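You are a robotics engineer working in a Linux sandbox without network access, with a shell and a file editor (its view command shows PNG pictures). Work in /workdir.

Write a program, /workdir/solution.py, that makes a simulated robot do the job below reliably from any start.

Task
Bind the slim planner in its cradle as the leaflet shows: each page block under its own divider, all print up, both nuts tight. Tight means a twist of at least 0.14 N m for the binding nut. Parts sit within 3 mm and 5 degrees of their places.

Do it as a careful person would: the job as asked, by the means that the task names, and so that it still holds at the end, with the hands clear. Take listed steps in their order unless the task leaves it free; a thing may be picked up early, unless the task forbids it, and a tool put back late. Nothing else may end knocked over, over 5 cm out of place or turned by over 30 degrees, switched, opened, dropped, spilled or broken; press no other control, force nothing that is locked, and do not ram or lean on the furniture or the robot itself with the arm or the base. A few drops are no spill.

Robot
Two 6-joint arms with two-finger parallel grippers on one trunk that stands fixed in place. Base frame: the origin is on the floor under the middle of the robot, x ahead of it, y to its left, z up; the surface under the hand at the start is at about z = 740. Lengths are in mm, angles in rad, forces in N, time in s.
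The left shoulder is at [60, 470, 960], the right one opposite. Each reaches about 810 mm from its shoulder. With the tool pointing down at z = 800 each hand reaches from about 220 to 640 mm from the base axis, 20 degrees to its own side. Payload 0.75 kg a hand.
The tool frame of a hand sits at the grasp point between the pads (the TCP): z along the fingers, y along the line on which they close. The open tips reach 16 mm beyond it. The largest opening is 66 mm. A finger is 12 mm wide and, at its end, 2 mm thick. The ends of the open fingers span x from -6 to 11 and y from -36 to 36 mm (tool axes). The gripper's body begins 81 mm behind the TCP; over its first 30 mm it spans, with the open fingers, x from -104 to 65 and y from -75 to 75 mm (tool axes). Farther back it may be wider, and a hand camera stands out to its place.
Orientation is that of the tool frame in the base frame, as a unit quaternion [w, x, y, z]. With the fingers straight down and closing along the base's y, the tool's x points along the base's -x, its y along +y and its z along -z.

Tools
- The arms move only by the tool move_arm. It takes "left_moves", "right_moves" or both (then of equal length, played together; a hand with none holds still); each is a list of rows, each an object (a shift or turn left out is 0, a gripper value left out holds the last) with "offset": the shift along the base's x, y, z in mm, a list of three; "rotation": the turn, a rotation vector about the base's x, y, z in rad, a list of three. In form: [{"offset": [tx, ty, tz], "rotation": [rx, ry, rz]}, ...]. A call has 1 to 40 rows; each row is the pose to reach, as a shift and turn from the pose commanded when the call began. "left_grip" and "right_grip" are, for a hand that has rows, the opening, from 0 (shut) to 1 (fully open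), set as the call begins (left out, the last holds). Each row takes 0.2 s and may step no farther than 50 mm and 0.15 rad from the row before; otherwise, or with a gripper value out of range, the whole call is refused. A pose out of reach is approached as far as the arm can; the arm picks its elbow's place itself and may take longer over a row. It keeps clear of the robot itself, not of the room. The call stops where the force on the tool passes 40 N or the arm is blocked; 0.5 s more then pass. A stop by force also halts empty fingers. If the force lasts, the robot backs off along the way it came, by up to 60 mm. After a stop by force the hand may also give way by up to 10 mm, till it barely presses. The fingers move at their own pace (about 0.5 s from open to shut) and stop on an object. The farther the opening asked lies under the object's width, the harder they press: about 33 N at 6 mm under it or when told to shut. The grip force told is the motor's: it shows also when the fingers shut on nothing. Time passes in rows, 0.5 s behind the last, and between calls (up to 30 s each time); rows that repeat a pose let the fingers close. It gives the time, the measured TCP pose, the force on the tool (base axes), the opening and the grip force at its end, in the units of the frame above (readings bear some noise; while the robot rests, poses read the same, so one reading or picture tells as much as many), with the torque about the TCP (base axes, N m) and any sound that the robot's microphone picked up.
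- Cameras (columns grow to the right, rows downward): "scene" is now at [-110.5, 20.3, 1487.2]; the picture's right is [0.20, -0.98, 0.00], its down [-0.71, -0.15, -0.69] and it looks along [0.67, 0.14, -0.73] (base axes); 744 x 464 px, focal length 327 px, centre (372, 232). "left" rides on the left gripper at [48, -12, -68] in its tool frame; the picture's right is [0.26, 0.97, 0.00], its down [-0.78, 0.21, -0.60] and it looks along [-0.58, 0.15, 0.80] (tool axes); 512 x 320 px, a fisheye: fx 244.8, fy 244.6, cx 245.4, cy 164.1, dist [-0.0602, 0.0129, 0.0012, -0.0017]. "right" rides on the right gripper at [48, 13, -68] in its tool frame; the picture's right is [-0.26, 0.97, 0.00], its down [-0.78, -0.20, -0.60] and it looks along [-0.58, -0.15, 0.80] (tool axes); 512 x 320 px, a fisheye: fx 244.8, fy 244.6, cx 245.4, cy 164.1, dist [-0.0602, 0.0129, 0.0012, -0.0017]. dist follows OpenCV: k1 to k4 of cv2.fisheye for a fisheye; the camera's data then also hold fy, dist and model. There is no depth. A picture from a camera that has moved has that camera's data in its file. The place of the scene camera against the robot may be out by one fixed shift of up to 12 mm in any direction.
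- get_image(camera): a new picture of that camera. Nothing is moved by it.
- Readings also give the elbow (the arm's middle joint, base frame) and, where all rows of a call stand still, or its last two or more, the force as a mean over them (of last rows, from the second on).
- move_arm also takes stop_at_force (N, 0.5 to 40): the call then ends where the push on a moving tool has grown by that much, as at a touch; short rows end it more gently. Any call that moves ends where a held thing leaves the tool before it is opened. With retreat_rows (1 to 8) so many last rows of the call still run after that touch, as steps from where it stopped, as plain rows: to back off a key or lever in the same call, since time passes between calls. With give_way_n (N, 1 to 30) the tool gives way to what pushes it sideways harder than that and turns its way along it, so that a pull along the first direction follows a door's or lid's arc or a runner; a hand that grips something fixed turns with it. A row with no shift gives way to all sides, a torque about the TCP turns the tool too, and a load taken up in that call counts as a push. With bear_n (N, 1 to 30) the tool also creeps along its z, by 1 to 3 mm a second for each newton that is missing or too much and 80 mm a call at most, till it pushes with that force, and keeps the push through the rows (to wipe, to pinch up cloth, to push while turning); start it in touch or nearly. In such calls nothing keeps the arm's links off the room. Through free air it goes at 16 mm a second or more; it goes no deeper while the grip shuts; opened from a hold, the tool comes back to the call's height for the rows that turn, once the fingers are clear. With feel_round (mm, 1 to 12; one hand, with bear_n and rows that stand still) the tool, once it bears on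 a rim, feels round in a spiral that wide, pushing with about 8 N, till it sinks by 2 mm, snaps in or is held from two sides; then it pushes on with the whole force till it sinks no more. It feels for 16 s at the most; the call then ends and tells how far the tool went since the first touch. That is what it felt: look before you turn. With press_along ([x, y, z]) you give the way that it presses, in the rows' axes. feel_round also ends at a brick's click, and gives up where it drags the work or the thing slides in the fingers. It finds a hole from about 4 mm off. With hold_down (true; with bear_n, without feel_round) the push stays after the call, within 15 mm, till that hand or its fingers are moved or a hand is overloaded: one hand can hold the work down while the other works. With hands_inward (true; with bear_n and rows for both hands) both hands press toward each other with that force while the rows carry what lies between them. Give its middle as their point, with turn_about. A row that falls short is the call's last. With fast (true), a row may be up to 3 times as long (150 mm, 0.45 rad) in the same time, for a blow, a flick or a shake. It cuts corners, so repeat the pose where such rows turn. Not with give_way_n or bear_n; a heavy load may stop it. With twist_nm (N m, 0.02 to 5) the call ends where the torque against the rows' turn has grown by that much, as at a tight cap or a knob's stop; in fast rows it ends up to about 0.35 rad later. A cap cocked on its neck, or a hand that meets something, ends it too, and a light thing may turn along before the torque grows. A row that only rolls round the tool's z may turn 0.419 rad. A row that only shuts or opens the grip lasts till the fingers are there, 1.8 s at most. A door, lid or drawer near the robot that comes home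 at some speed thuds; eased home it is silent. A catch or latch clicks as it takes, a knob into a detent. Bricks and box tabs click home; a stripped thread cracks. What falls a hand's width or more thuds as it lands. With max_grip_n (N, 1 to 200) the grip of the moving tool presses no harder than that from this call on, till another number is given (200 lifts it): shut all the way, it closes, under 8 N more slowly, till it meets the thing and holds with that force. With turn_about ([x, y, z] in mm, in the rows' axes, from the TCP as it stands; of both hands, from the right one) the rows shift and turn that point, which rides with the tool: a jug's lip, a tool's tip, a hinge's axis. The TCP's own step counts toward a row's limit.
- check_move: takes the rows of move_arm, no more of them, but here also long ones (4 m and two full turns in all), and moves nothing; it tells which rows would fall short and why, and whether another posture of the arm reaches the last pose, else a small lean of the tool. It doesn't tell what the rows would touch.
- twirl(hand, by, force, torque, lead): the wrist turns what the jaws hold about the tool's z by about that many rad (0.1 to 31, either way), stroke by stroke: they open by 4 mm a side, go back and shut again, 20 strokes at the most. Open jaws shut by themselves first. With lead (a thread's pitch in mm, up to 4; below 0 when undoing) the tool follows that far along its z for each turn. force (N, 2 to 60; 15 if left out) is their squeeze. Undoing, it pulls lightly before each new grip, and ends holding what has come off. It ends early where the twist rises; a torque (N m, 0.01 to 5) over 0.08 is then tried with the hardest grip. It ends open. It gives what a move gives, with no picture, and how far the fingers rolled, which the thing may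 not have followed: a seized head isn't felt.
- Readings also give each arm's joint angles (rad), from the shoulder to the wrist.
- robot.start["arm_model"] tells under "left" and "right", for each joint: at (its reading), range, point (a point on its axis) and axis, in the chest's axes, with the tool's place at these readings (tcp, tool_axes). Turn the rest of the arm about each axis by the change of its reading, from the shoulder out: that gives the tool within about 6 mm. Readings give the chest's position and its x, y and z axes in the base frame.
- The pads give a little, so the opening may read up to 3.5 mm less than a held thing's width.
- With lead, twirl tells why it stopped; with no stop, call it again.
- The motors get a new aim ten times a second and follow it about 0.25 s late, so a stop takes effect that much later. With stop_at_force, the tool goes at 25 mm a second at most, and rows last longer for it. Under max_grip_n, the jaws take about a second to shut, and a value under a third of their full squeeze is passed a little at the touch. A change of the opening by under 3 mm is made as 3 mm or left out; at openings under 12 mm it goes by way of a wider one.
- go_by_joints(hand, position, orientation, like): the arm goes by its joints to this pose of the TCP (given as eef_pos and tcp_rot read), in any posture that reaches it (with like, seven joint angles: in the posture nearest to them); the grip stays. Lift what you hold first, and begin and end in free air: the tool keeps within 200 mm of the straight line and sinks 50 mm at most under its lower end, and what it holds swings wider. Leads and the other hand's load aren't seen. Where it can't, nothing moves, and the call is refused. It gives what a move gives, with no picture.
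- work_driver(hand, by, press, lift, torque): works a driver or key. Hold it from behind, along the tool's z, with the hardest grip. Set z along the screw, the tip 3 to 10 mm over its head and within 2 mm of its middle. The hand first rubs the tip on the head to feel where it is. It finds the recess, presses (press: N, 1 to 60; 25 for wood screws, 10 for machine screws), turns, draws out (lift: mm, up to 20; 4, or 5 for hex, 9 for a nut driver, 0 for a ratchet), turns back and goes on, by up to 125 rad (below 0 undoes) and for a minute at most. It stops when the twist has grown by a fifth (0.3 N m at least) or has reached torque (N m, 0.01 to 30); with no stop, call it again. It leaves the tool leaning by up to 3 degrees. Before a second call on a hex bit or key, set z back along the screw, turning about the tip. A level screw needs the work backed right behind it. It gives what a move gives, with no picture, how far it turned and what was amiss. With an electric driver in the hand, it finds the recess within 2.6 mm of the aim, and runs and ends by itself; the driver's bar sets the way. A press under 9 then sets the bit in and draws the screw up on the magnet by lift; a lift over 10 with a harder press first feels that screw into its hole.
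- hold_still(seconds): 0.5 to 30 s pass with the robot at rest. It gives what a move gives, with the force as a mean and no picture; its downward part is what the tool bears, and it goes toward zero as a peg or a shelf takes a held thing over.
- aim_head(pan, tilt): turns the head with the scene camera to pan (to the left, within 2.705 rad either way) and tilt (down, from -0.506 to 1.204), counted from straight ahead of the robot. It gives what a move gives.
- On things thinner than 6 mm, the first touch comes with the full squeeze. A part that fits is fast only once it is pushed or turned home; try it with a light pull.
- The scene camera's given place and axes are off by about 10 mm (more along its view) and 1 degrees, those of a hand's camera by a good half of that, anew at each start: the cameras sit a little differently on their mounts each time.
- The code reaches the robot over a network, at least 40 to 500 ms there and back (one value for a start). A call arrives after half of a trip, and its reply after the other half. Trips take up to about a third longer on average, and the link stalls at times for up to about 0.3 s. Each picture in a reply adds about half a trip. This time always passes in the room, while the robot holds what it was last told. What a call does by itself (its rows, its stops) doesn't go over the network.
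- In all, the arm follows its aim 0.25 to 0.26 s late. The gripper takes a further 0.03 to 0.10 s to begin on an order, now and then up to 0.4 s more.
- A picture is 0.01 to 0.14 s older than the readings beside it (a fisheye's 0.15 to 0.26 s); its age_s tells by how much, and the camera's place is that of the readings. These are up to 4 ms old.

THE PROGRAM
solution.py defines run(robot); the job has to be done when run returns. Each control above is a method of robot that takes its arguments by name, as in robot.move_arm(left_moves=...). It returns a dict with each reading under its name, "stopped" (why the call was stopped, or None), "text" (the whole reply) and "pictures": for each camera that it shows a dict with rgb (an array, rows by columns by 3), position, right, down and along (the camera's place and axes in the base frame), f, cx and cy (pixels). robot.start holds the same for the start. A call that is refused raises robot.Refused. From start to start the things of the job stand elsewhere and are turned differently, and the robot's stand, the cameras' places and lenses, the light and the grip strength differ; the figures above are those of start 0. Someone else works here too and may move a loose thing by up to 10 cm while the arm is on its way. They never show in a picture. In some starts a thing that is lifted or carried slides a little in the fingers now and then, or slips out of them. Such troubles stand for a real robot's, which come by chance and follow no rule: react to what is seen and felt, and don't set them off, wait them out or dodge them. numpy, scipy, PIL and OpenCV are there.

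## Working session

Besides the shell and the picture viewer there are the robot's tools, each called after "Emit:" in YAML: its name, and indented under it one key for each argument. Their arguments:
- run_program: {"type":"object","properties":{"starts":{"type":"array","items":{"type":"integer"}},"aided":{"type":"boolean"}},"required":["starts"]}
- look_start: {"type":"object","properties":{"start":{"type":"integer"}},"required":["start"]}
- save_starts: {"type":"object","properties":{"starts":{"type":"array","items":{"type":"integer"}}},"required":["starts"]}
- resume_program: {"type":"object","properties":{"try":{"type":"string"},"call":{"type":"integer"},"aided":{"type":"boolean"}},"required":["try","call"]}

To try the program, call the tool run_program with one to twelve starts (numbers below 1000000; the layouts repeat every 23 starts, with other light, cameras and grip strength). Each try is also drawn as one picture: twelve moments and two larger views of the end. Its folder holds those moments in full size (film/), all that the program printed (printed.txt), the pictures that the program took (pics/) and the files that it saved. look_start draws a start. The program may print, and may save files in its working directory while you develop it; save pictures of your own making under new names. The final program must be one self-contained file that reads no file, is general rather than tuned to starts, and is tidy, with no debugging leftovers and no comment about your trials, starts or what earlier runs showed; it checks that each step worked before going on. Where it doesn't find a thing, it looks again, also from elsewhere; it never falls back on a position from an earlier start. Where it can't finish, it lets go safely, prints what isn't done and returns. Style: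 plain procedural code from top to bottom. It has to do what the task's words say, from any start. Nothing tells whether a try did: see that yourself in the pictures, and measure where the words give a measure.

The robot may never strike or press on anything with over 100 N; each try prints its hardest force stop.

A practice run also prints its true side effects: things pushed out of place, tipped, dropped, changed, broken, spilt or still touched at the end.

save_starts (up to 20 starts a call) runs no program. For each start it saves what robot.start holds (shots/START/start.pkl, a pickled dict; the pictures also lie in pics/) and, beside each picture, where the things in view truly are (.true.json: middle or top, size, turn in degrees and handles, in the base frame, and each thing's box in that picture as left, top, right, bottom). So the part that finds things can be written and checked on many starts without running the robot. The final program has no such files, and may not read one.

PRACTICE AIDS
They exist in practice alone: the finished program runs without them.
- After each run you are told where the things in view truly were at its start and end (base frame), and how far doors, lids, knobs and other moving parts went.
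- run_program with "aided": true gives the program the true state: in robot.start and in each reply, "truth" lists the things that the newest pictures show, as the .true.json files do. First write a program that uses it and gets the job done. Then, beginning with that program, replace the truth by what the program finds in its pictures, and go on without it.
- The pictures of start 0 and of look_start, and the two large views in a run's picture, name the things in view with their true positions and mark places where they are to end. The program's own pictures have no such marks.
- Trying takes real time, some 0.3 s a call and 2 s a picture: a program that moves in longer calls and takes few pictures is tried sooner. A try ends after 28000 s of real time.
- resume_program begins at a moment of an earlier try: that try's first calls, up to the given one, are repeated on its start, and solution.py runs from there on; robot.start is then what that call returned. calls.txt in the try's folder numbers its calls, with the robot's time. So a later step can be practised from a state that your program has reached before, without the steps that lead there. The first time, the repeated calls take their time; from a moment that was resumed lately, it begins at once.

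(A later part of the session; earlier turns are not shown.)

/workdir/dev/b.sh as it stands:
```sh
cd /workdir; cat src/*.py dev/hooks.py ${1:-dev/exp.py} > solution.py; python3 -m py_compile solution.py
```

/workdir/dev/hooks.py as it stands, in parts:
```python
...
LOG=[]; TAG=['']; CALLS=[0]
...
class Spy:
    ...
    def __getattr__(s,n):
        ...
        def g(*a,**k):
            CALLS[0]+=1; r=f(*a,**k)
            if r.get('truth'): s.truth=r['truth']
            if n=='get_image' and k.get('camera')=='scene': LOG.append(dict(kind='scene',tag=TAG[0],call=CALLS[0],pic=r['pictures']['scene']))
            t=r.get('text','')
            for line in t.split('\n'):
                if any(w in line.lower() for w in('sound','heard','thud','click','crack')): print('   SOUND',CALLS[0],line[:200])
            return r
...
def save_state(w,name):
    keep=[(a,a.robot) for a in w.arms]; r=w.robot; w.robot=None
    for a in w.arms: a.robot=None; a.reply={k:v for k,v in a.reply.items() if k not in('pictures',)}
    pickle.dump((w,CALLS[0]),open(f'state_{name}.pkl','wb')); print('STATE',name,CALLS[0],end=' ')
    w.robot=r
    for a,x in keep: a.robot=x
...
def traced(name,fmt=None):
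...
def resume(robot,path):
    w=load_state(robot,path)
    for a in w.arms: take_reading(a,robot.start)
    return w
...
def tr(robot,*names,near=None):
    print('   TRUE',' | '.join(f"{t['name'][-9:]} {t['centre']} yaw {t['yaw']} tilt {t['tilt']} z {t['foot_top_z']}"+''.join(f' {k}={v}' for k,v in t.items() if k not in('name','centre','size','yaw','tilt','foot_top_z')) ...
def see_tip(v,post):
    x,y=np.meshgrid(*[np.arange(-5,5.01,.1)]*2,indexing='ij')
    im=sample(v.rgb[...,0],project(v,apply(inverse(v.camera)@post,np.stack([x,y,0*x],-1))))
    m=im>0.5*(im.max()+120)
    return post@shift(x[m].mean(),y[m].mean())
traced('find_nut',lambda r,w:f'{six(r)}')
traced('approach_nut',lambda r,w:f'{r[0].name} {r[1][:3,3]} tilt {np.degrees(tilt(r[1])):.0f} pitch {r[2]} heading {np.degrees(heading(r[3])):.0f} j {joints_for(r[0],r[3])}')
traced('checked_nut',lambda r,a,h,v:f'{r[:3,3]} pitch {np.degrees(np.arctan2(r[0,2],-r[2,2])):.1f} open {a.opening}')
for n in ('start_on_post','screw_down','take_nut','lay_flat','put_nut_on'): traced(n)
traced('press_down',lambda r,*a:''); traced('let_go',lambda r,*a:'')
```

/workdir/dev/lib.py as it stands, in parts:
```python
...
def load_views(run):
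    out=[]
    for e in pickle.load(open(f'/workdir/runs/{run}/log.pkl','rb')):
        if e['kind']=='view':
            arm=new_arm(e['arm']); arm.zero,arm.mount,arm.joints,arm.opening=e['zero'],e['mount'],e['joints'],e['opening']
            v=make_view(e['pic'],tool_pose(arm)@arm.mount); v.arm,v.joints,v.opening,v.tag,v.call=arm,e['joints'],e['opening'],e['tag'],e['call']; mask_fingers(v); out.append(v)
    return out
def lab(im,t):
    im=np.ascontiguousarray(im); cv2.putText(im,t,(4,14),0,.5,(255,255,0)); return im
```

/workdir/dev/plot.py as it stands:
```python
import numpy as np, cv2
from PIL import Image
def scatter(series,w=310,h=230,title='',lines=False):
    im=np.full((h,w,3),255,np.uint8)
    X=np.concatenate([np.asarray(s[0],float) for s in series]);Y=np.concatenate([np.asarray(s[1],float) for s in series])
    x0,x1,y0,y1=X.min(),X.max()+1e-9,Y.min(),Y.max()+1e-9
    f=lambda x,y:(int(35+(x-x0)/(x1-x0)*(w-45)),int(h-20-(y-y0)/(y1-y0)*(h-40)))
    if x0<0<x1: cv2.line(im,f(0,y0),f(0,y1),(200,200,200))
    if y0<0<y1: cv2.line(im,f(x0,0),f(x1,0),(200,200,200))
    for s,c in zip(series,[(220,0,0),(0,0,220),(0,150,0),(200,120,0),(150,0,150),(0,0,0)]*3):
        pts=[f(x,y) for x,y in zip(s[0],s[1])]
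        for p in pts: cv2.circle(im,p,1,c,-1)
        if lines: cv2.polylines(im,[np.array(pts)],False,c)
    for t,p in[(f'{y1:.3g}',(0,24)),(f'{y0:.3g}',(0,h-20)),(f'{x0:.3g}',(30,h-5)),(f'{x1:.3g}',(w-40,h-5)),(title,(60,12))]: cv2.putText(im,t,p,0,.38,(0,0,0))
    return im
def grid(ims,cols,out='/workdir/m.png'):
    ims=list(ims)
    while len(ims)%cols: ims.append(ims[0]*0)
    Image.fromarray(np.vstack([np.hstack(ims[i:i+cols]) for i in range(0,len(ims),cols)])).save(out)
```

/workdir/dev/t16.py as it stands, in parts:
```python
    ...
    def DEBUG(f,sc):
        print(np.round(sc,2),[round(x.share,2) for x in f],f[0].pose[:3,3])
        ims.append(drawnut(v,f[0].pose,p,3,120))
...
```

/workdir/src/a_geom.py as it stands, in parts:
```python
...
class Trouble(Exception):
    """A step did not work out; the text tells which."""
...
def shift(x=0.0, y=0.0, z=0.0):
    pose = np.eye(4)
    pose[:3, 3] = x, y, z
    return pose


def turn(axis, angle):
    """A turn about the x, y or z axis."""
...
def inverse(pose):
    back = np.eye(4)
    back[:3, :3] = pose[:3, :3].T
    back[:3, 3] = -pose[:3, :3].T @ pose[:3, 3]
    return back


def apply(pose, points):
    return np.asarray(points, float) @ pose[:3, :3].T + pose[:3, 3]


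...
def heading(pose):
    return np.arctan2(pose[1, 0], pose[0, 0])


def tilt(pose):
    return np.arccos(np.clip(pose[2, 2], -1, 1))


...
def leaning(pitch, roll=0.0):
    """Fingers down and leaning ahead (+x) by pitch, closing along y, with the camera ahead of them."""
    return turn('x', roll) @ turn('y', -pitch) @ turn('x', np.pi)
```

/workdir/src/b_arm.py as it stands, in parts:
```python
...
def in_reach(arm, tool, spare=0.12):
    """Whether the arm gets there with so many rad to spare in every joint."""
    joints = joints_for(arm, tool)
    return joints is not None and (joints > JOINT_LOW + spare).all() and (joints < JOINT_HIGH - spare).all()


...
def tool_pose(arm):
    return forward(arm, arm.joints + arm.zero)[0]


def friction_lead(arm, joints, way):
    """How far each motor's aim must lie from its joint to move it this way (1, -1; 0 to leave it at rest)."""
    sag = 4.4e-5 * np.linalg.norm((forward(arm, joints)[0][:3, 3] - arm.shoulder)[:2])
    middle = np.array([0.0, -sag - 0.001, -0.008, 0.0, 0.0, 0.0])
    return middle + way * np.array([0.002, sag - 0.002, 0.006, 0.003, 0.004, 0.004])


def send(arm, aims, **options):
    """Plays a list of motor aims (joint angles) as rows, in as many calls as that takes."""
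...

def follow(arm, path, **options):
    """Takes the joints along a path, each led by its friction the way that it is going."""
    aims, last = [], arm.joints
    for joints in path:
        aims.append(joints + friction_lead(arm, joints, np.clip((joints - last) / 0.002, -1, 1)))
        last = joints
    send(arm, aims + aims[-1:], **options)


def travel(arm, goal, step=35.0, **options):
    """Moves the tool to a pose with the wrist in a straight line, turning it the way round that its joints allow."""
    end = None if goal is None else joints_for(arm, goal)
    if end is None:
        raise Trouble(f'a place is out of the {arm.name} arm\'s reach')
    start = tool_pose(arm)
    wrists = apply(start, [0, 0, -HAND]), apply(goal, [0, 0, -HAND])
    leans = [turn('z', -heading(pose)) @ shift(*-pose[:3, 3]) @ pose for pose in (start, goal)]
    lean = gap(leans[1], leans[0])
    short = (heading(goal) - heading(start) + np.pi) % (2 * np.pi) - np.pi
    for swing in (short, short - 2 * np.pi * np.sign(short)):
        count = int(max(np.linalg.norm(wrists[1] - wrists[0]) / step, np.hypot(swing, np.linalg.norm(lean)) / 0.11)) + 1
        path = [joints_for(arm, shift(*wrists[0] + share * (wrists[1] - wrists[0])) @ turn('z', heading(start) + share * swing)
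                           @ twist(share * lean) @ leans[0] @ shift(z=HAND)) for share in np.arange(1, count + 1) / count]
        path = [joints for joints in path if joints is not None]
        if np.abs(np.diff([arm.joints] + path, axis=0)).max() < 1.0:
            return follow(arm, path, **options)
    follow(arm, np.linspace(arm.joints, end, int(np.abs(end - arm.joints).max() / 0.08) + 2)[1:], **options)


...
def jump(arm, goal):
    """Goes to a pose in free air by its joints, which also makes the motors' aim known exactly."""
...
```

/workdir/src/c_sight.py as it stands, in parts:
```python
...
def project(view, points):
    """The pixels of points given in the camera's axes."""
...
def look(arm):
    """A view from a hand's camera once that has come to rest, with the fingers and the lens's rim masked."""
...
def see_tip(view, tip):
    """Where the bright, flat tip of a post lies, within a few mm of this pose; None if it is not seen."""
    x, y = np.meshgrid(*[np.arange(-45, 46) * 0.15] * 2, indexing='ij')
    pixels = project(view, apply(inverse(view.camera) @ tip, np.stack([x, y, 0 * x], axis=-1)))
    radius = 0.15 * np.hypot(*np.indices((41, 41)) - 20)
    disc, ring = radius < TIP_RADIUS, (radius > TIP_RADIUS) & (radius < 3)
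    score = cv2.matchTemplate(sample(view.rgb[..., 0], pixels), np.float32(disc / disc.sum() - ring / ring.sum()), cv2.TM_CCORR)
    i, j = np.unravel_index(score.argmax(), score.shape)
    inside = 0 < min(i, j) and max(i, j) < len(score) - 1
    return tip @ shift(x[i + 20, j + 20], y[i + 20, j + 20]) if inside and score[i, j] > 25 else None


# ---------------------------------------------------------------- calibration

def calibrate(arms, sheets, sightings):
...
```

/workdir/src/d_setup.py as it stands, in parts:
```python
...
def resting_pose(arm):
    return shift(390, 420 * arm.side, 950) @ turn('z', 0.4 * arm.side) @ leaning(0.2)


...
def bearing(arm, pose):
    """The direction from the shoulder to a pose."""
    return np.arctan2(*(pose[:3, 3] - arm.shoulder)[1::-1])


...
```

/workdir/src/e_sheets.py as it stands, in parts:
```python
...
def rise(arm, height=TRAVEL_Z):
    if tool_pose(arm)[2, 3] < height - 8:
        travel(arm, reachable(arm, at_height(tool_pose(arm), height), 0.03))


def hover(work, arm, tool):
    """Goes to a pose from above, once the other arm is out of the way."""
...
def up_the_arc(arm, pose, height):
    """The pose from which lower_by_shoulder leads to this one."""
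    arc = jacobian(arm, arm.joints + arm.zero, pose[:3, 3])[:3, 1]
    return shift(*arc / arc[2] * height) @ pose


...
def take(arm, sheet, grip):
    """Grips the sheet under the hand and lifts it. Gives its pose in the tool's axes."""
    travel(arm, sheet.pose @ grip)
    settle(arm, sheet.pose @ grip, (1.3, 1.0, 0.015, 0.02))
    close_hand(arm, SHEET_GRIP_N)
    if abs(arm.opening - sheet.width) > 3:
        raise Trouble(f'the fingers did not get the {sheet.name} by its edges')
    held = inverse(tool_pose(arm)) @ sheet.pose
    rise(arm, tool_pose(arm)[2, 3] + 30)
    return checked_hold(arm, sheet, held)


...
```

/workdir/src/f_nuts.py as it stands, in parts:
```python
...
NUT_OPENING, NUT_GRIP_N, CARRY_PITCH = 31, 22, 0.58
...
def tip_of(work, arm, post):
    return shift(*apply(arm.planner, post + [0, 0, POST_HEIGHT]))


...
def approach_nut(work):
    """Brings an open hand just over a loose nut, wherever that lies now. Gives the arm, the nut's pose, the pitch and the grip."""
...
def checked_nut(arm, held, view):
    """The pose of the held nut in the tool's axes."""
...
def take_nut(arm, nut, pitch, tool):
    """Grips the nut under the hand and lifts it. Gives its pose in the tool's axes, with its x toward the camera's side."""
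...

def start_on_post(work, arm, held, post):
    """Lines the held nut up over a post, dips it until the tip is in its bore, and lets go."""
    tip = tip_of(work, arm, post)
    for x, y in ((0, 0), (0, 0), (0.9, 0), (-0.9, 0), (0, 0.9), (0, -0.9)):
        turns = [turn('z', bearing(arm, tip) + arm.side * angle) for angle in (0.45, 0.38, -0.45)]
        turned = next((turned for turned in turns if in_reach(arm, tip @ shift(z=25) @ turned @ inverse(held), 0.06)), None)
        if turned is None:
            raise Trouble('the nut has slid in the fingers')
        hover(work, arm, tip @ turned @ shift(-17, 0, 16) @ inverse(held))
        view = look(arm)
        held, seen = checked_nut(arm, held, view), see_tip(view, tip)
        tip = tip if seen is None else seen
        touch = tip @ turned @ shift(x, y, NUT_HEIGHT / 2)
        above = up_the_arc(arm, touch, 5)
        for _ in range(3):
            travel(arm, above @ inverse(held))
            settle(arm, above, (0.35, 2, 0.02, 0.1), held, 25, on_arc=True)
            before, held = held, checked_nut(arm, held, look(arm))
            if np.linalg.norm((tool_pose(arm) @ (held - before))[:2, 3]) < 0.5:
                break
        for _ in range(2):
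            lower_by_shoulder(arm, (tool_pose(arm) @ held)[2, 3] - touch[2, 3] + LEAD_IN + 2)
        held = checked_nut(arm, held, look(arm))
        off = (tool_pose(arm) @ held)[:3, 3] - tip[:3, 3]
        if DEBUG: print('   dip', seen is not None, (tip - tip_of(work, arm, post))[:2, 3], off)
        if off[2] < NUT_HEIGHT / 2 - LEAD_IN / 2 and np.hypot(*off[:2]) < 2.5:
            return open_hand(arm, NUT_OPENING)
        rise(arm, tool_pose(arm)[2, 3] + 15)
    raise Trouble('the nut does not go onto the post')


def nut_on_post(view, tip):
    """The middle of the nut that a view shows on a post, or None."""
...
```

```bash
cd /workdir && cat dev/show.py dev/t15.py dev/lib.py; ls runs/027_start0; head -60 runs/027_start0/printed.txt | cut -c1-220
```

```text
exec(open('/workdir/dev/lib.py').read())
# usage: show.py run first last cols scale [tag filter]
run,a,b,cols,k=sys.argv[1],int(sys.argv[2]),int(sys.argv[3]),int(sys.argv[4]),float(sys.argv[5])
L=[e for e in pickle.load(open(f'/workdir/runs/{run}/log.pkl','rb')) if e['kind']=='view' and a<=e['call']<=b and (len(sys.argv)<7 or any(t in e['tag'] for t in sys.argv[6:]))]
print(len(L))
grid([lab(cv2.resize(e['pic']['rgb'][::-1,::-1],None,fx=k,fy=k,interpolation=cv2.INTER_AREA if k<1 else cv2.INTER_CUBIC),f"{e['call']} {e['tag']}") for e in L[:30]],cols)
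exec(open('/workdir/dev/lib.py').read())
w,_=pickle.load(open('/workdir/runs/016_start0/state_a.pkl','rb'))
posts=[w.back.pose@shift(*h+[0,0,POST_HEIGHT]) for h in w.back.holes]
ims=[]
for v,i in zip(load_views('016_start0'),(0,0,1,1,0,0,1,1)):
    u=project(v,apply(inverse(v.camera),posts[i][:3,3]))
    im=cv2.resize(cv2.getRectSubPix(v.lens['rgb'],(48,48),tuple(map(float,u))),None,fx=7,fy=7,interpolation=cv2.INTER_CUBIC)[::-1,::-1].copy()
    cv2.circle(im,(168,168),2,(255,0,0),-1); ims.append(im)
grid(ims,4)
import glob,sys,pickle,time
sys.path.insert(0,'/workdir/dev')
exec(''.join(open(f).read() for f in sorted(glob.glob('/workdir/src/*.py'))))
from PIL import Image
from plot import grid, scatter
np.set_printoptions(precision=2,suppress=True,linewidth=200)
START=pickle.load(open('/workdir/shots/0/start.pkl','rb'))
def new_arm(name): return make_arm(SimpleNamespace(start=START),name)
def old_view(arm,e):
    take_reading(arm,e['prev']); v=make_view(e['pic'],tool_pose(arm)@arm.mount); v.arm,v.joints,v.opening=arm,arm.joints.copy(),arm.opening; mask_fingers(v); return v
def old_pics(s): return [e for e in pickle.load(open(f'/workdir/runs/009_start{s}/log.pkl','rb')) if e['kind']=='pic']
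def draw(view,items,k=1,mask=True,crop=None):
    im=view.rgb.copy()
    if mask: im[...,2]+=60*(1-view.clear)
    im=np.clip(im,0,255).astype(np.uint8)
    if k!=1: im=cv2.resize(im,None,fx=k,fy=k,interpolation=cv2.INTER_CUBIC)
    for P,c in items:
        for u in project(view,apply(inverse(view.camera),P)).reshape(-1,2):
            u=np.round((u+.5)*k-.5).astype(int)
            if 0<=u[0]<im.shape[1] and 0<=u[1]<im.shape[0]: im[u[1],u[0]]=c
    return im
def ortho(view,pose,L=90,W=45,k=5,pts=None):
    x,y=np.meshgrid(np.arange(-L,L,1/k),np.arange(W,-W,-1/k))
    px=project(view,apply(inverse(view.camera)@pose,np.stack([x,y,0*x],-1))).astype(np.float32)
    o=np.clip(cv2.remap(view.rgb,px[...,0],px[...,1],cv2.INTER_CUBIC),0,255).astype(np.uint8)
    if pts is not None:
        for p in pts: cv2.circle(o,(int(round((p[0]+L)*k)),int(round((W-p[1])*k))),1,(255,0,0),-1)
    return o
def load_views(run):
    out=[]
    for e in pickle.load(open(f'/workdir/runs/{run}/log.pkl','rb')):
        if e['kind']=='view':
            arm=new_arm(e['arm']); arm.zero,arm.mount,arm.joints,arm.opening=e['zero'],e['mount'],e['joints'],e['opening']
            v=make_view(e['pic'],tool_pose(arm)@arm.mount); v.arm,v.joints,v.opening,v.tag,v.call=arm,e['joints'],e['opening'],e['tag'],e['call']; mask_fingers(v); out.append(v)
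    return out
def lab(im,t):
    im=np.ascontiguousarray(im); cv2.putText(im,t,(4,14),0,.5,(255,255,0)); return im
calls.txt
film
film.png
log.pkl
pics
printed.txt
solution.py
  [540] find_nut [ 669.01 -301.87  758.69    0.      0.    -75.31]
  [552] approach_nut right [ 668.25 -301.49  757.25] tilt 0 pitch 0.58 heading 35 j [0.19 0.91 1.25 0.48 0.48 2.34]
  [558] checked_nut [ 1.34  0.05 14.09] pitch 38.4 open 17.9
  [565] checked_nut [ 1.4   0.11 13.51] pitch 38.4 open 17.9
  [572] checked_nut [ 1.43  0.15 13.42] pitch 38.9 open 17.9
  [576] checked_nut [ 1.5   0.15 13.36] pitch 38.7 open 17.9
   dip True [-2.84 -1.03] [1.27 0.9  4.38]
  [580] checked_nut [ 1.46  0.13 13.57] pitch 37.9 open 17.8
  [590] checked_nut [ 1.49  0.15 13.56] pitch 37.6 open 17.8
  [594] checked_nut [ 1.55  0.15 13.36] pitch 37.7 open 17.8
   dip True [-4.05 -1.17] [0.67 1.46 4.19]
  [598] checked_nut [ 1.57  0.14 13.6 ] pitch 36.3 open 17.8
  [605] checked_nut [ 1.54  0.15 13.51] pitch 37.0 open 17.8
  [609] checked_nut [ 1.68  0.17 13.16] pitch 37.3 open 17.8
   dip True [-5.52 -1.28] [2.55 1.19 4.4 ]
  [613] checked_nut [ 1.68  0.16 13.19] pitch 37.1 open 17.8
  [623] checked_nut [ 1.66  0.16 13.19] pitch 37.3 open 17.8
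  [627] checked_nut [ 1.71  0.15 13.22] pitch 35.6 open 17.9
   dip True [-7.31 -1.52] [1.43 1.82 4.2 ]
  [631] checked_nut [ 1.74  0.14 13.37] pitch 34.5 open 17.9
  [637] checked_nut [ 1.74  0.15 13.35] pitch 34.4 open 17.9
  [641] checked_nut [ 1.8   0.15 13.28] pitch 32.2 open 17.9
   dip True [-9.31 -1.86] [0.5  1.56 3.34]
  [645] checked_nut [ 1.77  0.13 13.44] pitch 31.6 open 17.9
  [652] checked_nut [ 1.81  0.14 13.37] pitch 31.5 open 17.9
  [656] checked_nut [ 1.81  0.15 13.43] pitch 31.2 open 17.9
   dip True [-12.69  -2.4 ] [ 0.09 -1.73  2.14]
   on post [ 0.74 -1.41 -3.94] 0.36 -0.05
  [669] find_nut [ 554.7  -289.52  757.88   -0.     -0.   -142.24]
  [680] approach_nut right [ 554.75 -289.85  757.33] tilt 0 pitch 0.58 heading -42 j [ 0.56  0.8   1.47 -0.77  0.85 -1.34]
  [686] checked_nut [ 1.16  0.12 13.86] pitch 34.8 open 19.0
  [691] checked_nut [ 1.05  0.09 13.59] pitch 36.0 open 19.0
  [702] checked_nut [ 1.07  0.16 13.41] pitch 37.0 open 19.0
  [706] checked_nut [ 1.03  0.07 14.08] pitch 36.3 open 19.0
   dip True [-2.84 -0.84] [0.59 1.31 3.78]
  [710] checked_nut [ 1.34  0.13 13.09] pitch 37.9 open 19.0
  [718] checked_nut [ 1.29  0.14 13.08] pitch 38.7 open 19.0
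  [722] checked_nut [ 1.48  0.05 12.98] pitch 40.2 open 18.8
   dip True [-4.65 -1.01] [1.96 1.72 3.91]
  [726] checked_nut [ 1.55  0.   13.41] pitch 37.0 open 18.8
  [731] checked_nut [ 1.36 -0.01 13.59] pitch 38.5 open 18.8
  [735] checked_nut [ 1.49  0.06 13.21] pitch 37.3 open 18.8
   dip True [-5.27 -1.08] [0.95 0.22 3.45]
  [739] checked_nut [ 1.86  0.1  12.59] pitch 36.1 open 18.7
  [744] checked_nut [ 1.6   0.06 12.95] pitch 37.5 open 18.7
  [748] checked_nut [ 1.81  0.07 12.54] pitch 36.5 open 18.5
   dip True [-5.98 -1.38] [0.63 0.65 3.5 ]
  [752] checked_nut [ 3.2   0.14 11.75] pitch 35.9 open 17.9
  [766] checked_nut [ 2.91  0.07 12.01] pitch 37.9 open 17.9
  [770] checked_nut [ 2.75 -0.02 13.44] pitch 31.9 open 17.9
   dip True [-6.48 -1.73] [1.41 2.78 3.28]
  [774] checked_nut [ 2.85  0.07 12.14] pitch 37.2 open 17.9
  [794] checked_nut [ 2.8   0.02 12.32] pitch 37.7 open 17.9
  [798] checked_nut [ 2.81  0.01 12.18] pitch 38.5 open 17.9
   dip True [-6.85 -1.99] [2.02 0.18 4.19]
Trying again: the nut does not go onto the post.
  [806] let_go 
   on post [ 1.32  0.04 -6.33] 0.4 -0.18
  [819] find_nut [ 557.22 -287.46  758.32    0.      0.    -71.1 ]
  [829] approach_nut right [ 556.81 -287.9   757.39] tilt 0 pitch 0.58 heading -41 j [ 0.56  0.8   1.47 -0.78  0.84 -1.35]
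```

```bash
cd /workdir && python3 - <<'E'
import re
s=open('dev/hooks.py').read()
i=s.index('def see_tip'); j=s.index("traced('find_nut'")
s=s[:i]+s[j:]
s=s.replace("traced('checked_nut',lambda r,a,h,v:f'{r[:3,3]} pitch {np.degrees(np.arctan2(r[0,2],-r[2,2])):.1f} open {a.opening}')\n","")
open('dev/hooks.py','w').write(s)
E
cat > dev/t17.py <<'E'
exec(open('/workdir/dev/lib.py').read())
w,_=pickle.load(open('/workdir/runs/016_start0/state_a.pkl','rb'))
R=w.arms[1]
posts=[tip_of(w,R,h) for h in w.back.holes]
ims=[]
for v in load_views('027_start0'):
    if v.call in (565,580,598,691,710,726):
        s=see_tip(v,posts[1]); print(v.call, None if s is None else (s-posts[1])[:3,3], v.camera[:3,3]-posts[1][:3,3])
        u=project(v,apply(inverse(v.camera),posts[1][:3,3]))
        im=cv2.resize(cv2.getRectSubPix(v.lens['rgb'],(100,100),tuple(map(float,u))),None,fx=4,fy=4,interpolation=cv2.INTER_CUBIC)[::-1,::-1].copy()
        cv2.circle(im,(200,200),2,(255,0,0),-1); ims.append(lab(im,str(v.call)))
grid(ims,3)
E
python3 dev/t17.py
```

```text
565 [ 0.15 -0.9   0.  ] [-30.81 -18.19  94.41]
580 [ 0.   -0.75  0.  ] [-32.12 -18.75  98.37]
598 [ 0.6 -0.6  0. ] [-33.75 -18.7   98.93]
691 [ 0.9  -0.15  0.  ] [-24.9  -15.13  95.61]
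710 [ 0.75 -0.15  0.  ] [-29.75 -17.21  99.32]
726 [ 0.3 -0.6  0. ] [-35.95 -18.95  98.99]
```

View /workdir/m.png

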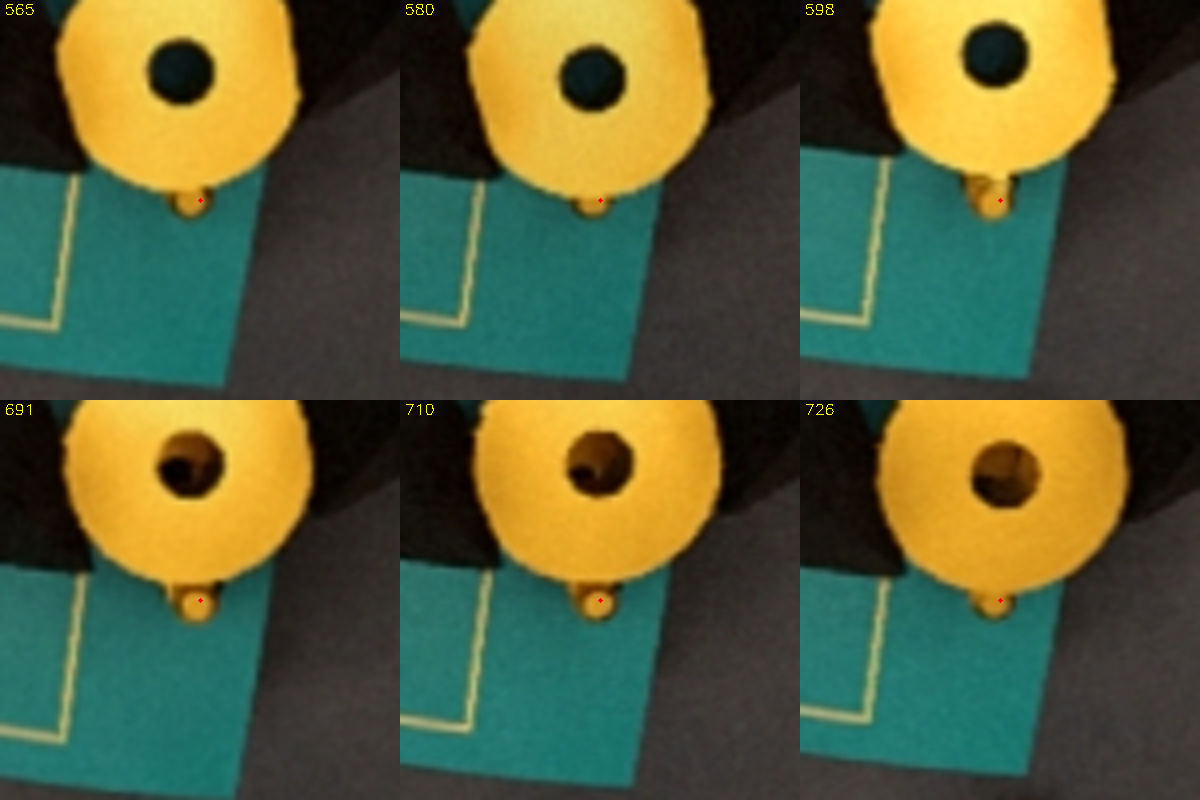

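```bash
cd /workdir && python3 - <<'E'
s=open('src/c_sight.py').read()
s=s.replace('''# ---------------------------------------------------------------- calibration
''','''def crossing(guess, sightings):
    """The place near guess at which the lines of sight (view, pose seen or None) cross."""
    rows, wanted = [np.eye(3) / 20], [guess[:3, 3] / 20]
    for view, pose in sightings:
        if pose is not None:
            ray = (pose - view.camera)[:3, 3]
            rows.append(np.eye(3) - np.outer(ray, ray) / (ray @ ray))
            wanted.append(rows[-1] @ pose[:3, 3])
    return shift(*np.linalg.lstsq(np.concatenate(rows), np.concatenate(wanted), rcond=None)[0])


# ---------------------------------------------------------------- calibration
''')
open('src/c_sight.py','w').write(s)
s=open('src/f_nuts.py').read()
old=s[s.index("def start_on_post("):s.index("        touch = tip @ turned")]
new='''def start_on_post(work, arm, held, post):
    """Lines the held nut up over a post, dips it until the tip is in its bore, and lets go."""
    for x, y in ((0, 0), (0, 0), (0.9, 0), (-0.9, 0), (0, 0.9), (0, -0.9)):
        tip, views = tip_of(work, arm, post), []
        turns = [turn('z', bearing(arm, tip) + arm.side * angle) for angle in (0.45, 0.38, -0.45)]
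        turned = next((turned for turned in turns if in_reach(arm, tip @ shift(z=25) @ turned @ inverse(held), 0.06)), None)
        if turned is None:
            raise Trouble('the nut has slid in the fingers')
        for ahead in (-25, 25):
            hover(work, arm, tip @ turned @ shift(ahead, 0, 16) @ inverse(held))
            views.append(look(arm))
        held, tip = checked_nut(arm, held, views[-1]), crossing(tip, [(view, see_tip(view, tip)) for view in views])
'''
s=s.replace(old,new)
s=s.replace("print('   dip', seen is not None, (tip - tip_of(work, arm, post))[:2, 3], off)","print('   dip', [see_tip(view, tip) is not None for view in views], (tip - tip_of(work, arm, post))[:3, 3], off, held[:3, 3])")
open('src/f_nuts.py','w').write(s)
E
cat > dev/exp.py <<'E'
def main(robot):
    global DEBUG; DEBUG=lambda *a:0
    w=resume(robot,'/workdir/runs/016_start0/state_a.pkl'); L,R=w.arms; CALLS[0]=531
    for a in w.arms: a.source=None; jump(a,resting_pose(a))
    for post in w.back.holes[::-1]:
        arm, nut, pitch, tool = approach_nut(w)
        held = take_nut(arm, nut, pitch, tool)
        start_on_post(w, arm, held, post)
        tip = tip_of(w, arm, post)
        hover(w, arm, tip @ turn('z', bearing(arm, tip) + 0.45 * arm.side) @ shift(z=35) @ leaning(CARRY_PITCH))
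        nut_on_post(look(arm), tip); tr(robot,'nut')
    save_state(w,'on')
E
sh dev/b.sh
```

```text
(no output)
```

Emit:
resume_program:
  try: "017_start0"
  call: 531
  aided: true

```text
start 0: the program ran to its end; ended at 1071 s after 276 calls; force stops 0; side effects: none; picture: runs/028_start0/film.png
truly, at the start (base frame, mm): page block middle [480.0, -207.0, 760.0], turned -90.0 degrees; tab divider middle [480.0, 299.0, 758.0], turned -90.0 degrees; page block middle [622.0, 270.0, 760.0], turned 0.0 degrees; tab divider middle [480.0, -121.0, 758.0], turned -90.0 degrees; page block middle [480.0, 213.0, 760.0], turned -90.0 degrees; tab divider middle [480.0, -301.0, 758.0], turned -90.0 degrees; page block middle [622.0, 80.0, 760.0], turned 0.0 degrees; tab divider middle [480.0, 119.0, 758.0], turned -90.0 degrees; planner front cover middle [625.0, -110.0, 758.0], turned 0.0 degrees; binding nut middle [674.0, -305.0, 754.0], turned 144.0 degrees; binding nut middle [579.0, -237.0, 754.0], turned -172.0 degrees; planner back cover middle [485.0, 0.0, 788.0], turned -90.0 degrees; binding board middle [525.0, 0.0, 753.0], turned -90.0 degrees
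truly, at the end (base frame, mm): page block middle [481.0, 2.0, 769.0], turned -90.0 degrees; tab divider middle [481.0, -2.0, 774.0], turned -90.0 degrees; page block middle [482.0, 2.0, 778.0], turned -90.0 degrees; tab divider middle [481.0, -2.0, 782.0], turned -90.0 degrees; page block middle [481.0, 2.0, 787.0], turned -90.0 degrees; tab divider middle [481.0, -2.0, 791.0], turned -90.0 degrees; page block middle [481.0, 2.0, 796.0], turned -90.0 degrees; tab divider middle [481.0, -3.0, 800.0], turned -90.0 degrees; planner front cover middle [482.0, -2.0, 802.0], turned -90.0 degrees; binding nut middle [519.0, 43.0, 754.0], turned -70.0 degrees; binding nut middle [442.0, 17.0, 813.0], turned -102.0 degrees; planner back cover middle [482.0, -2.0, 788.0], turned -90.0 degrees; binding board middle [522.0, -1.0, 753.0], turned -90.0 degrees; planner leaflet middle [803.0, 11.0, 873.0], turned -89.0 degrees
  [540] find_nut [ 668.96 -301.78  758.02    0.      0.    -86.82]
  [552] approach_nut right [ 668.48 -301.45  757.41] tilt 0 pitch 0.58 heading 33 j [0.19 0.9  1.26 0.46 0.47 2.39]
  [596] settle failed (0.35, 2, 0.02, 0.1) [ 1.85 -3.36  1.4   0.19  1.27  8.15]
   dip [True, True] [ 0.89 -0.07 -1.8 ] [ 7.33 -4.04  2.49] [ 0.69  0.13 12.84]
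   dip [True, False] [-2.19  1.32 -0.53] [-1.23  1.04 -1.43] [ 0.9  0.1 13. ]
   on post [-0.52 -1.81  2.4 ] 0.38 -0.36
   TRUE nding nut [536.0, 18.0, 772.0] yaw 146.0 tilt 90 z [759.0, 785.0] | nding nut [558.0, -292.0, 754.0] yaw -172.0 tilt 0 z [749.0, 759.0]
  [637] find_nut [ 552.46 -290.88  758.08   -0.     -0.   -135.63]
  [647] approach_nut right [ 552.22 -290.85  757.37] tilt 0 pitch 0.58 heading -46 j [ 0.57  0.81  1.45 -0.75  0.89 -1.3 ]
   dip [False, False] [0. 0. 0.] [0.11 0.84 4.2 ] [ 3.26 -0.05 12.32]
   dip [False, False] [0. 0. 0.] [0.45 0.77 5.13] [ 3.68  0.09 11.21]
   dip [False, False] [0. 0. 0.] [1.52 1.09 4.62] [ 3.57  0.07 11.67]
   dip [True, True] [-1.35 -3.   -1.21] [-0.   -0.25  5.66] [ 3.62  0.14 11.43]
   dip [True, True] [-2.88  1.13 -1.03] [0.97 2.67 4.06] [ 3.54  0.01 12.29]
   dip [True, True] [-3.19 -2.68  0.61] [ 2.28 -0.27  2.13] [ 3.45 -0.02 12.78]
   on post [ 0.62 -2.34  1.03] 0.26 0.34
   TRUE nding nut [519.0, 43.0, 754.0] yaw -70.0 tilt 180 z [749.0, 759.0] | nding nut [442.0, 17.0, 813.0] yaw -102.0 tilt 90 z [800.0, 826.0]
STATE on 807
```

```bash
cd /workdir && python3 dev/show.py 028_start0 553 700 5 0.62; sed -n 1,400p runs/028_start0/calls.txt | sed -n '553,630p' | cut -c1-90 | awk '{printf "%s | ", $0} NR%2==0{print ""}' | head -50
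```

```text
22
```

View /workdir/m.png

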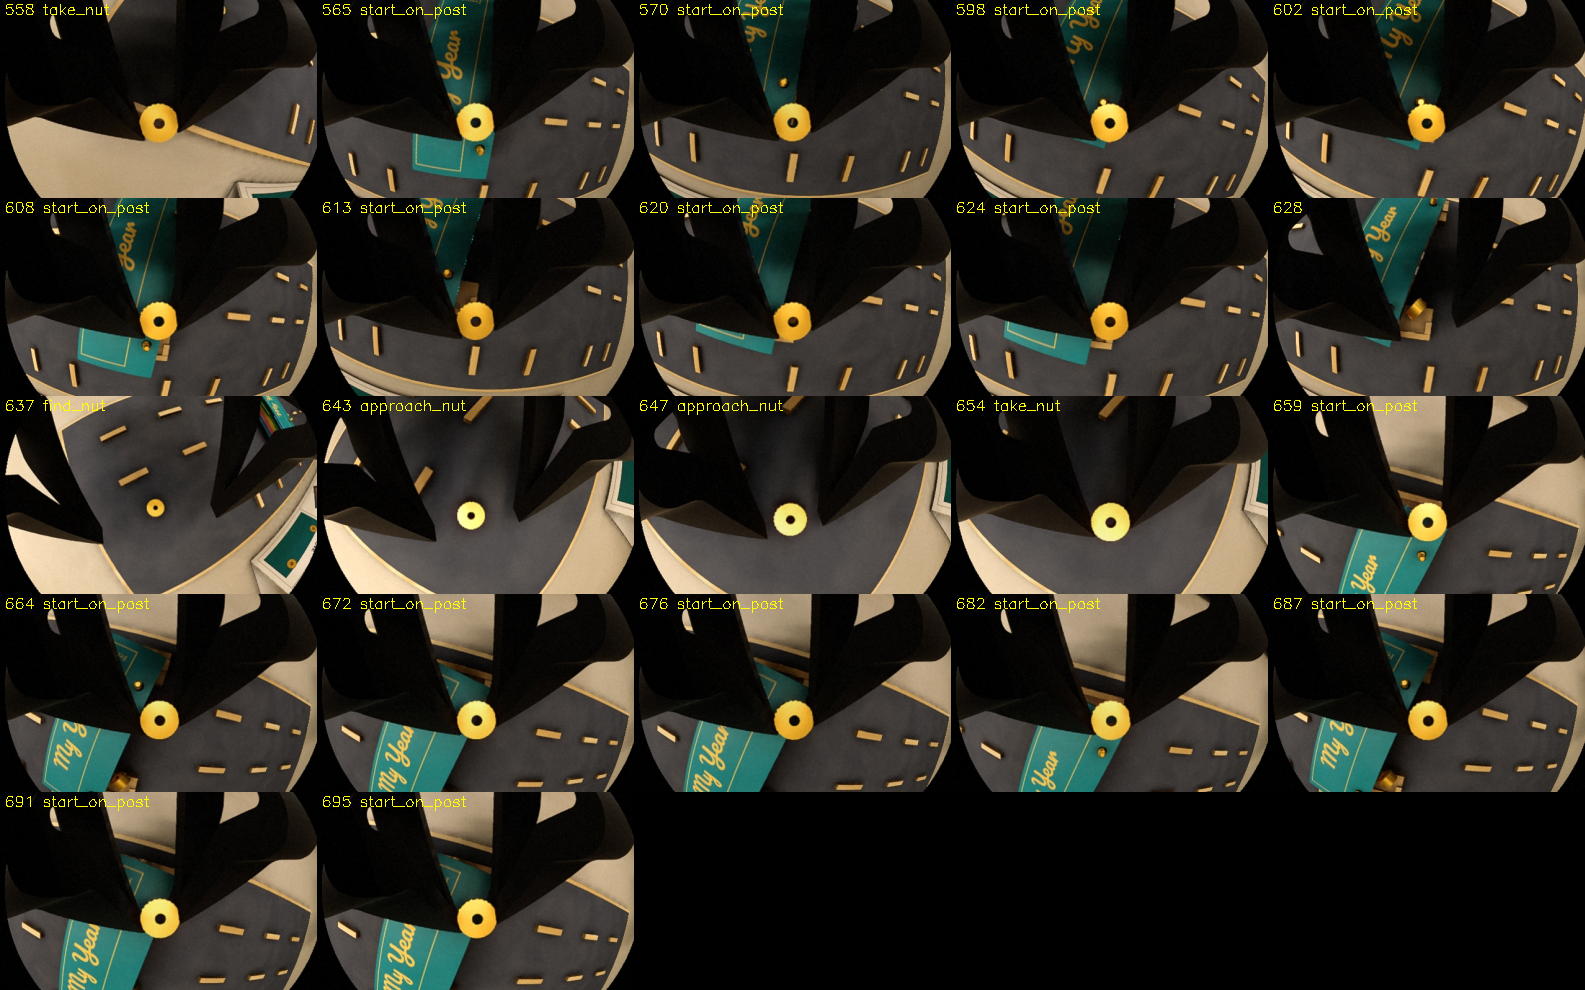

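```bash
cd /workdir && wc -l runs/028_start0/calls.txt; sed -n '1,3p;38,48p' runs/028_start0/calls.txt | cut -c1-260; cat > dev/t18.py <<'E'
exec(open('/workdir/dev/lib.py').read())
w,_=pickle.load(open('/workdir/runs/016_start0/state_a.pkl','rb'))
R=w.arms[1]
posts=[tip_of(w,R,h) for h in w.back.holes]
for v in load_views('028_start0'):
    if v.tag=='start_on_post' and v.call<700:
        T=v.camera@inverse(v.arm.mount); p=posts[1 if v.call<630 else 0]
        print(v.call, apply(T,[0.8,0.1,13])-p[:3,3], v.joints, np.degrees(heading(T)).round(), np.degrees(tilt(T)).round())
E
python3 dev/t18.py
```

```text
807 runs/028_start0/calls.txt
1 1.7 s go_by_joints
2 3.8 s go_by_joints
3 5.2 s aim_head
38 57.0 s move_arm
39 57.3 s get_image
40 60.0 s move_arm
41 60.3 s get_image
42 62.2 s move_arm
43 64.0 s move_arm
44 65.4 s move_arm
45 65.7 s get_image
46 67.2 s move_arm
47 67.6 s get_image
48 69.2 s move_arm
565 [-22.94 -10.03  13.16] [ 0.93  0.86  1.11 -0.6   0.66 -2.2 ] 21.0 141.0
570 [22.48  7.73  9.67] [ 0.89  1.06  0.72 -0.46  0.8  -2.41] 21.0 142.0
598 [ 4.62 -1.13 10.37] [ 0.87  0.94  0.96 -0.37  0.65 -2.57] 29.0 143.0
602 [ 8.37 -4.    0.62] [ 0.86  0.96  0.96 -0.39  0.64 -2.56] 30.0 143.0
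608 [-22.82  -9.27  13.06] [ 0.94  0.86  1.11 -0.62  0.66 -2.18] 21.0 141.0
613 [23.39  8.64 11.91] [ 0.89  1.06  0.72 -0.48  0.8  -2.39] 21.0 141.0
620 [-1.68  2.3   9.9 ] [ 0.92  0.95  0.94 -0.55  0.7  -2.28] 21.0 141.0
624 [-3.49  2.33 -2.02] [ 0.92  0.97  0.95 -0.56  0.7  -2.27] 22.0 141.0
659 [-23.86 -13.31  13.78] [ 1.05  0.67  1.44 -0.58  0.6  -2.16] 27.0 146.0
664 [20.13  9.73 12.7 ] [ 1.    0.8   1.18 -0.46  0.68 -2.34] 27.0 146.0
672 [-1.21 -0.03  8.58] [ 1.03  0.74  1.33 -0.55  0.61 -2.22] 27.0 145.0
676 [-1.25 -0.1   2.25] [ 1.03  0.76  1.32 -0.57  0.61 -2.21] 28.0 145.0
682 [-23.41 -11.24  13.16] [ 1.06  0.67  1.46 -0.61  0.57 -2.13] 27.0 145.0
687 [20.29 10.87 12.75] [ 1.    0.8   1.2  -0.49  0.65 -2.31] 27.0 145.0
691 [-0.93 -0.09  4.86] [ 1.03  0.74  1.37 -0.64  0.56 -2.13] 27.0 143.0
695 [-0.64  0.19  1.97] [ 1.03  0.74  1.37 -0.65  0.55 -2.12] 27.0 143.0
```

View /workdir/runs/028_start0/film.png

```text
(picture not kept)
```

```bash
cd /workdir && python3 - <<'E'
exec(open('/workdir/dev/lib.py').read())
L=[e for e in pickle.load(open('runs/028_start0/log.pkl','rb')) if e['kind']=='view' and e['call'] in (565,602,608,613,624,628)]
grid([lab(np.uint8(255*(e['pic']['rgb'][::-1,::-1]/255.)**0.55),str(e['call'])) for e in L],3)
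E
```

```text
(no output)
```

View /workdir/m.png

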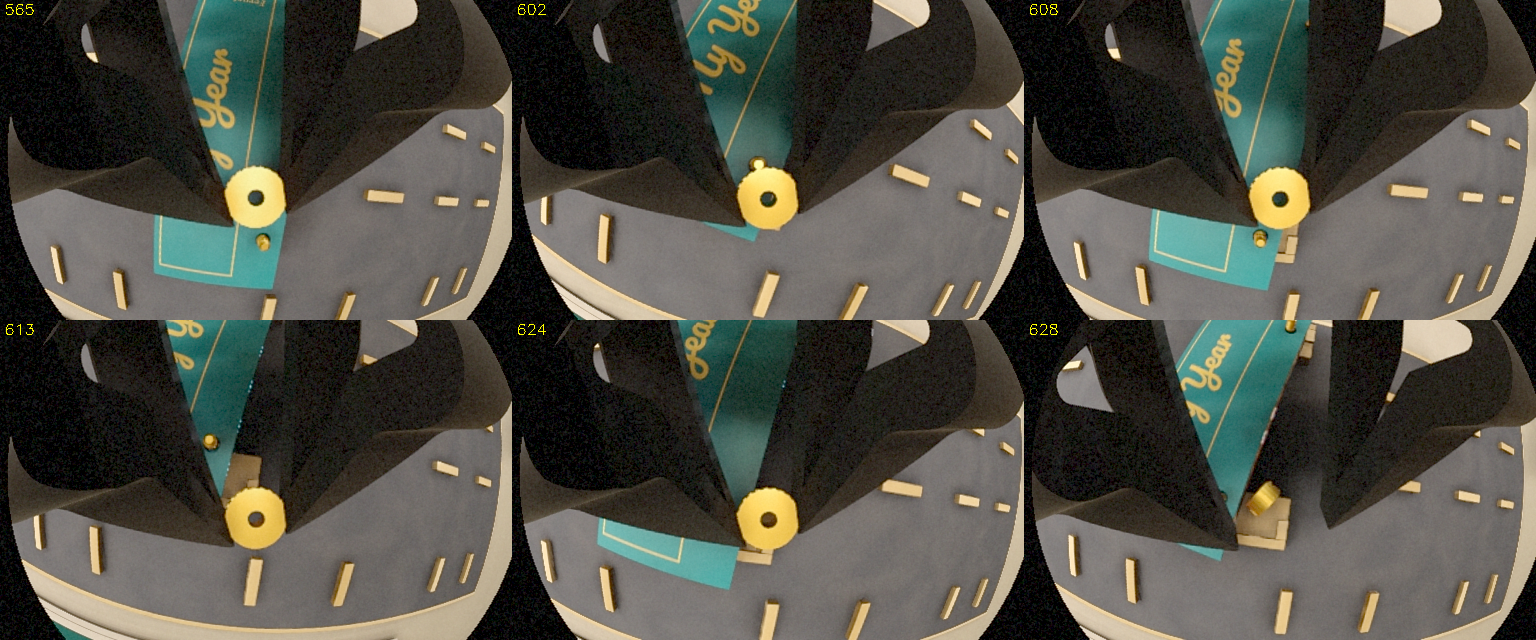

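```bash
cd /workdir && python3 - <<'E'
s=open('src/b_arm.py').read()
old=s[s.index("def follow("):s.index("def travel(")]
new='''def follow(arm, path, **options):
    """Takes the joints along a path, each led by its friction the way that it is going, once that has been taken up."""
    ways = np.clip(np.diff([arm.joints, *path], axis=0) / 0.002, -1, 1)
    aims = [joints + friction_lead(arm, joints, way) for joints, way in zip([arm.joints, *path], [0.8 * ways[0], *ways])]
    send(arm, aims + aims[-1:], **options)


'''
s=s.replace(old,new)
open('src/b_arm.py','w').write(s)
s=open('src/f_nuts.py').read()
s=s.replace("""        for ahead in (-25, 25):
            hover(work, arm, tip @ turned @ shift(ahead, 0, 16) @ inverse(held))""","""        for ahead in (30, -30):
            hover(work, arm, tip @ turned @ shift(ahead, 0, 36) @ inverse(held))""")
s=s.replace("""        above = up_the_arc(arm, touch, 5)
        for _ in range(3):
            travel(arm, above @ inverse(held))
""","""        above = up_the_arc(arm, touch, 5)
        travel(arm, shift(z=18) @ above @ inverse(held), step=10)
        travel(arm, shift(z=2) @ above @ inverse(held), step=5)
        for _ in range(3):
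""")
s=s.replace("rise(arm, tool_pose(arm)[2, 3] + 15)","rise(arm, tool_pose(arm)[2, 3] + 30)")
open('src/f_nuts.py','w').write(s)
s=open('src/c_sight.py').read()
s=s.replace("np.arange(-45, 46) * 0.15","np.arange(-60, 61) * 0.15")
open('src/c_sight.py','w').write(s)
s=open('dev/hooks.py').read()
s=s.replace("""            if r.get('truth'): s.truth=r['truth']
""","""            if r.get('truth'): s.truth=r['truth']
            if n=='move_arm': LOG.append(dict(kind='move',tag=TAG[0],call=CALLS[0],reply={k:v for k,v in r.items() if k not in('pictures','truth','text')}))
""")
open('dev/hooks.py','w').write(s)
E
sh dev/b.sh
```

```text
(no output)
```

Emit:
resume_program:
  try: "017_start0"
  call: 531
  aided: true

```text
start 0: the program ran to its end; ended at 915 s after 141 calls; force stops 0; side effects: pl nut0 is still touched; pl pages pink does not stay where it was left; picture: runs/029_start0/film.png
truly, at the start (base frame, mm): page block middle [480.0, -207.0, 760.0], turned -90.0 degrees; tab divider middle [480.0, 299.0, 758.0], turned -90.0 degrees; page block middle [622.0, 270.0, 760.0], turned 0.0 degrees; tab divider middle [480.0, -121.0, 758.0], turned -90.0 degrees; page block middle [480.0, 213.0, 760.0], turned -90.0 degrees; tab divider middle [480.0, -301.0, 758.0], turned -90.0 degrees; page block middle [622.0, 80.0, 760.0], turned 0.0 degrees; tab divider middle [480.0, 119.0, 758.0], turned -90.0 degrees; planner front cover middle [625.0, -110.0, 758.0], turned 0.0 degrees; binding nut middle [674.0, -305.0, 754.0], turned 144.0 degrees; binding nut middle [579.0, -237.0, 754.0], turned -172.0 degrees; planner back cover middle [485.0, 0.0, 788.0], turned -90.0 degrees; binding board middle [525.0, 0.0, 753.0], turned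 -90.0 degrees
truly, at the end (base frame, mm): page block middle [498.0, 3.0, 799.0], turned -89.0 degrees; tab divider middle [497.0, -1.0, 802.0], turned -89.0 degrees; page block middle [495.0, 2.0, 807.0], turned -89.0 degrees; tab divider middle [491.0, -3.0, 809.0], turned -89.0 degrees; page block middle [489.0, 0.0, 813.0], turned -89.0 degrees; tab divider middle [487.0, -4.0, 817.0], turned -89.0 degrees; page block middle [484.0, 0.0, 821.0], turned -89.0 degrees; tab divider middle [482.0, -5.0, 824.0], turned -89.0 degrees; planner front cover middle [481.0, -5.0, 826.0], turned -89.0 degrees; binding nut middle [518.0, 11.0, 865.0], turned 128.0 degrees; planner back cover middle [489.0, -3.0, 814.0], turned -89.0 degrees; binding board middle [525.0, 0.0, 753.0], turned -90.0 degrees; planner leaflet middle [803.0, 11.0, 873.0], turned -89.0 degrees
  [540] find_nut [ 669.06 -301.71  758.34    0.      0.    -47.9 ]
  [552] approach_nut right [ 668.31 -301.58  757.03] tilt 0 pitch 0.58 heading 32 j [0.2  0.9  1.26 0.44 0.45 2.42]
   dip [True, True] [ 1.91  0.37 -4.29] [1.58 2.05 7.69] [ 0.25 -0.02 13.21]
  [632] settle failed (0.35, 2, 0.02, 0.1) [-0.23 -0.84 -1.58 -0.04 -1.61 -0.58]
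   dip [True, True] [ 2.12  0.32 -5.29] [2.45 1.44 8.61] [ 0.28 -0.02 12.93]
   dip [True, True] [ 1.07  1.01 -2.83] [-0.32 -0.44  3.16] [ 0.83  0.12 11.5 ]
Traceback (most recent call last):
  File "solution.py", line 1532, in run
    try: main(robot)
         ~~~~^^^^^^^
  File "solution.py", line 1575, in main
    start_on_post(w, arm, held, post)
    ~~~~~~~~~~~~~^^^^^^^^^^^^^^^^^^^^
  File "solution.py", line 1539, in g
    try: r=f(*a,**k)
           ~^^^^^^^^
  File "solution.py", line 1380, in start_on_post
    travel(arm, shift(z=18) @ above @ inverse(held), step=10)
    ~~~~~~^^^^^^^^^^^^^^^^^^^^^^^^^^^^^^^^^^^^^^^^^^^^^^^^^^^
  File "solution.py", line 197, in travel
    raise Trouble(f'a place is out of the {arm.name} arm\'s reach')
<run_path>.Trouble: a place is out of the right arm's reach
```

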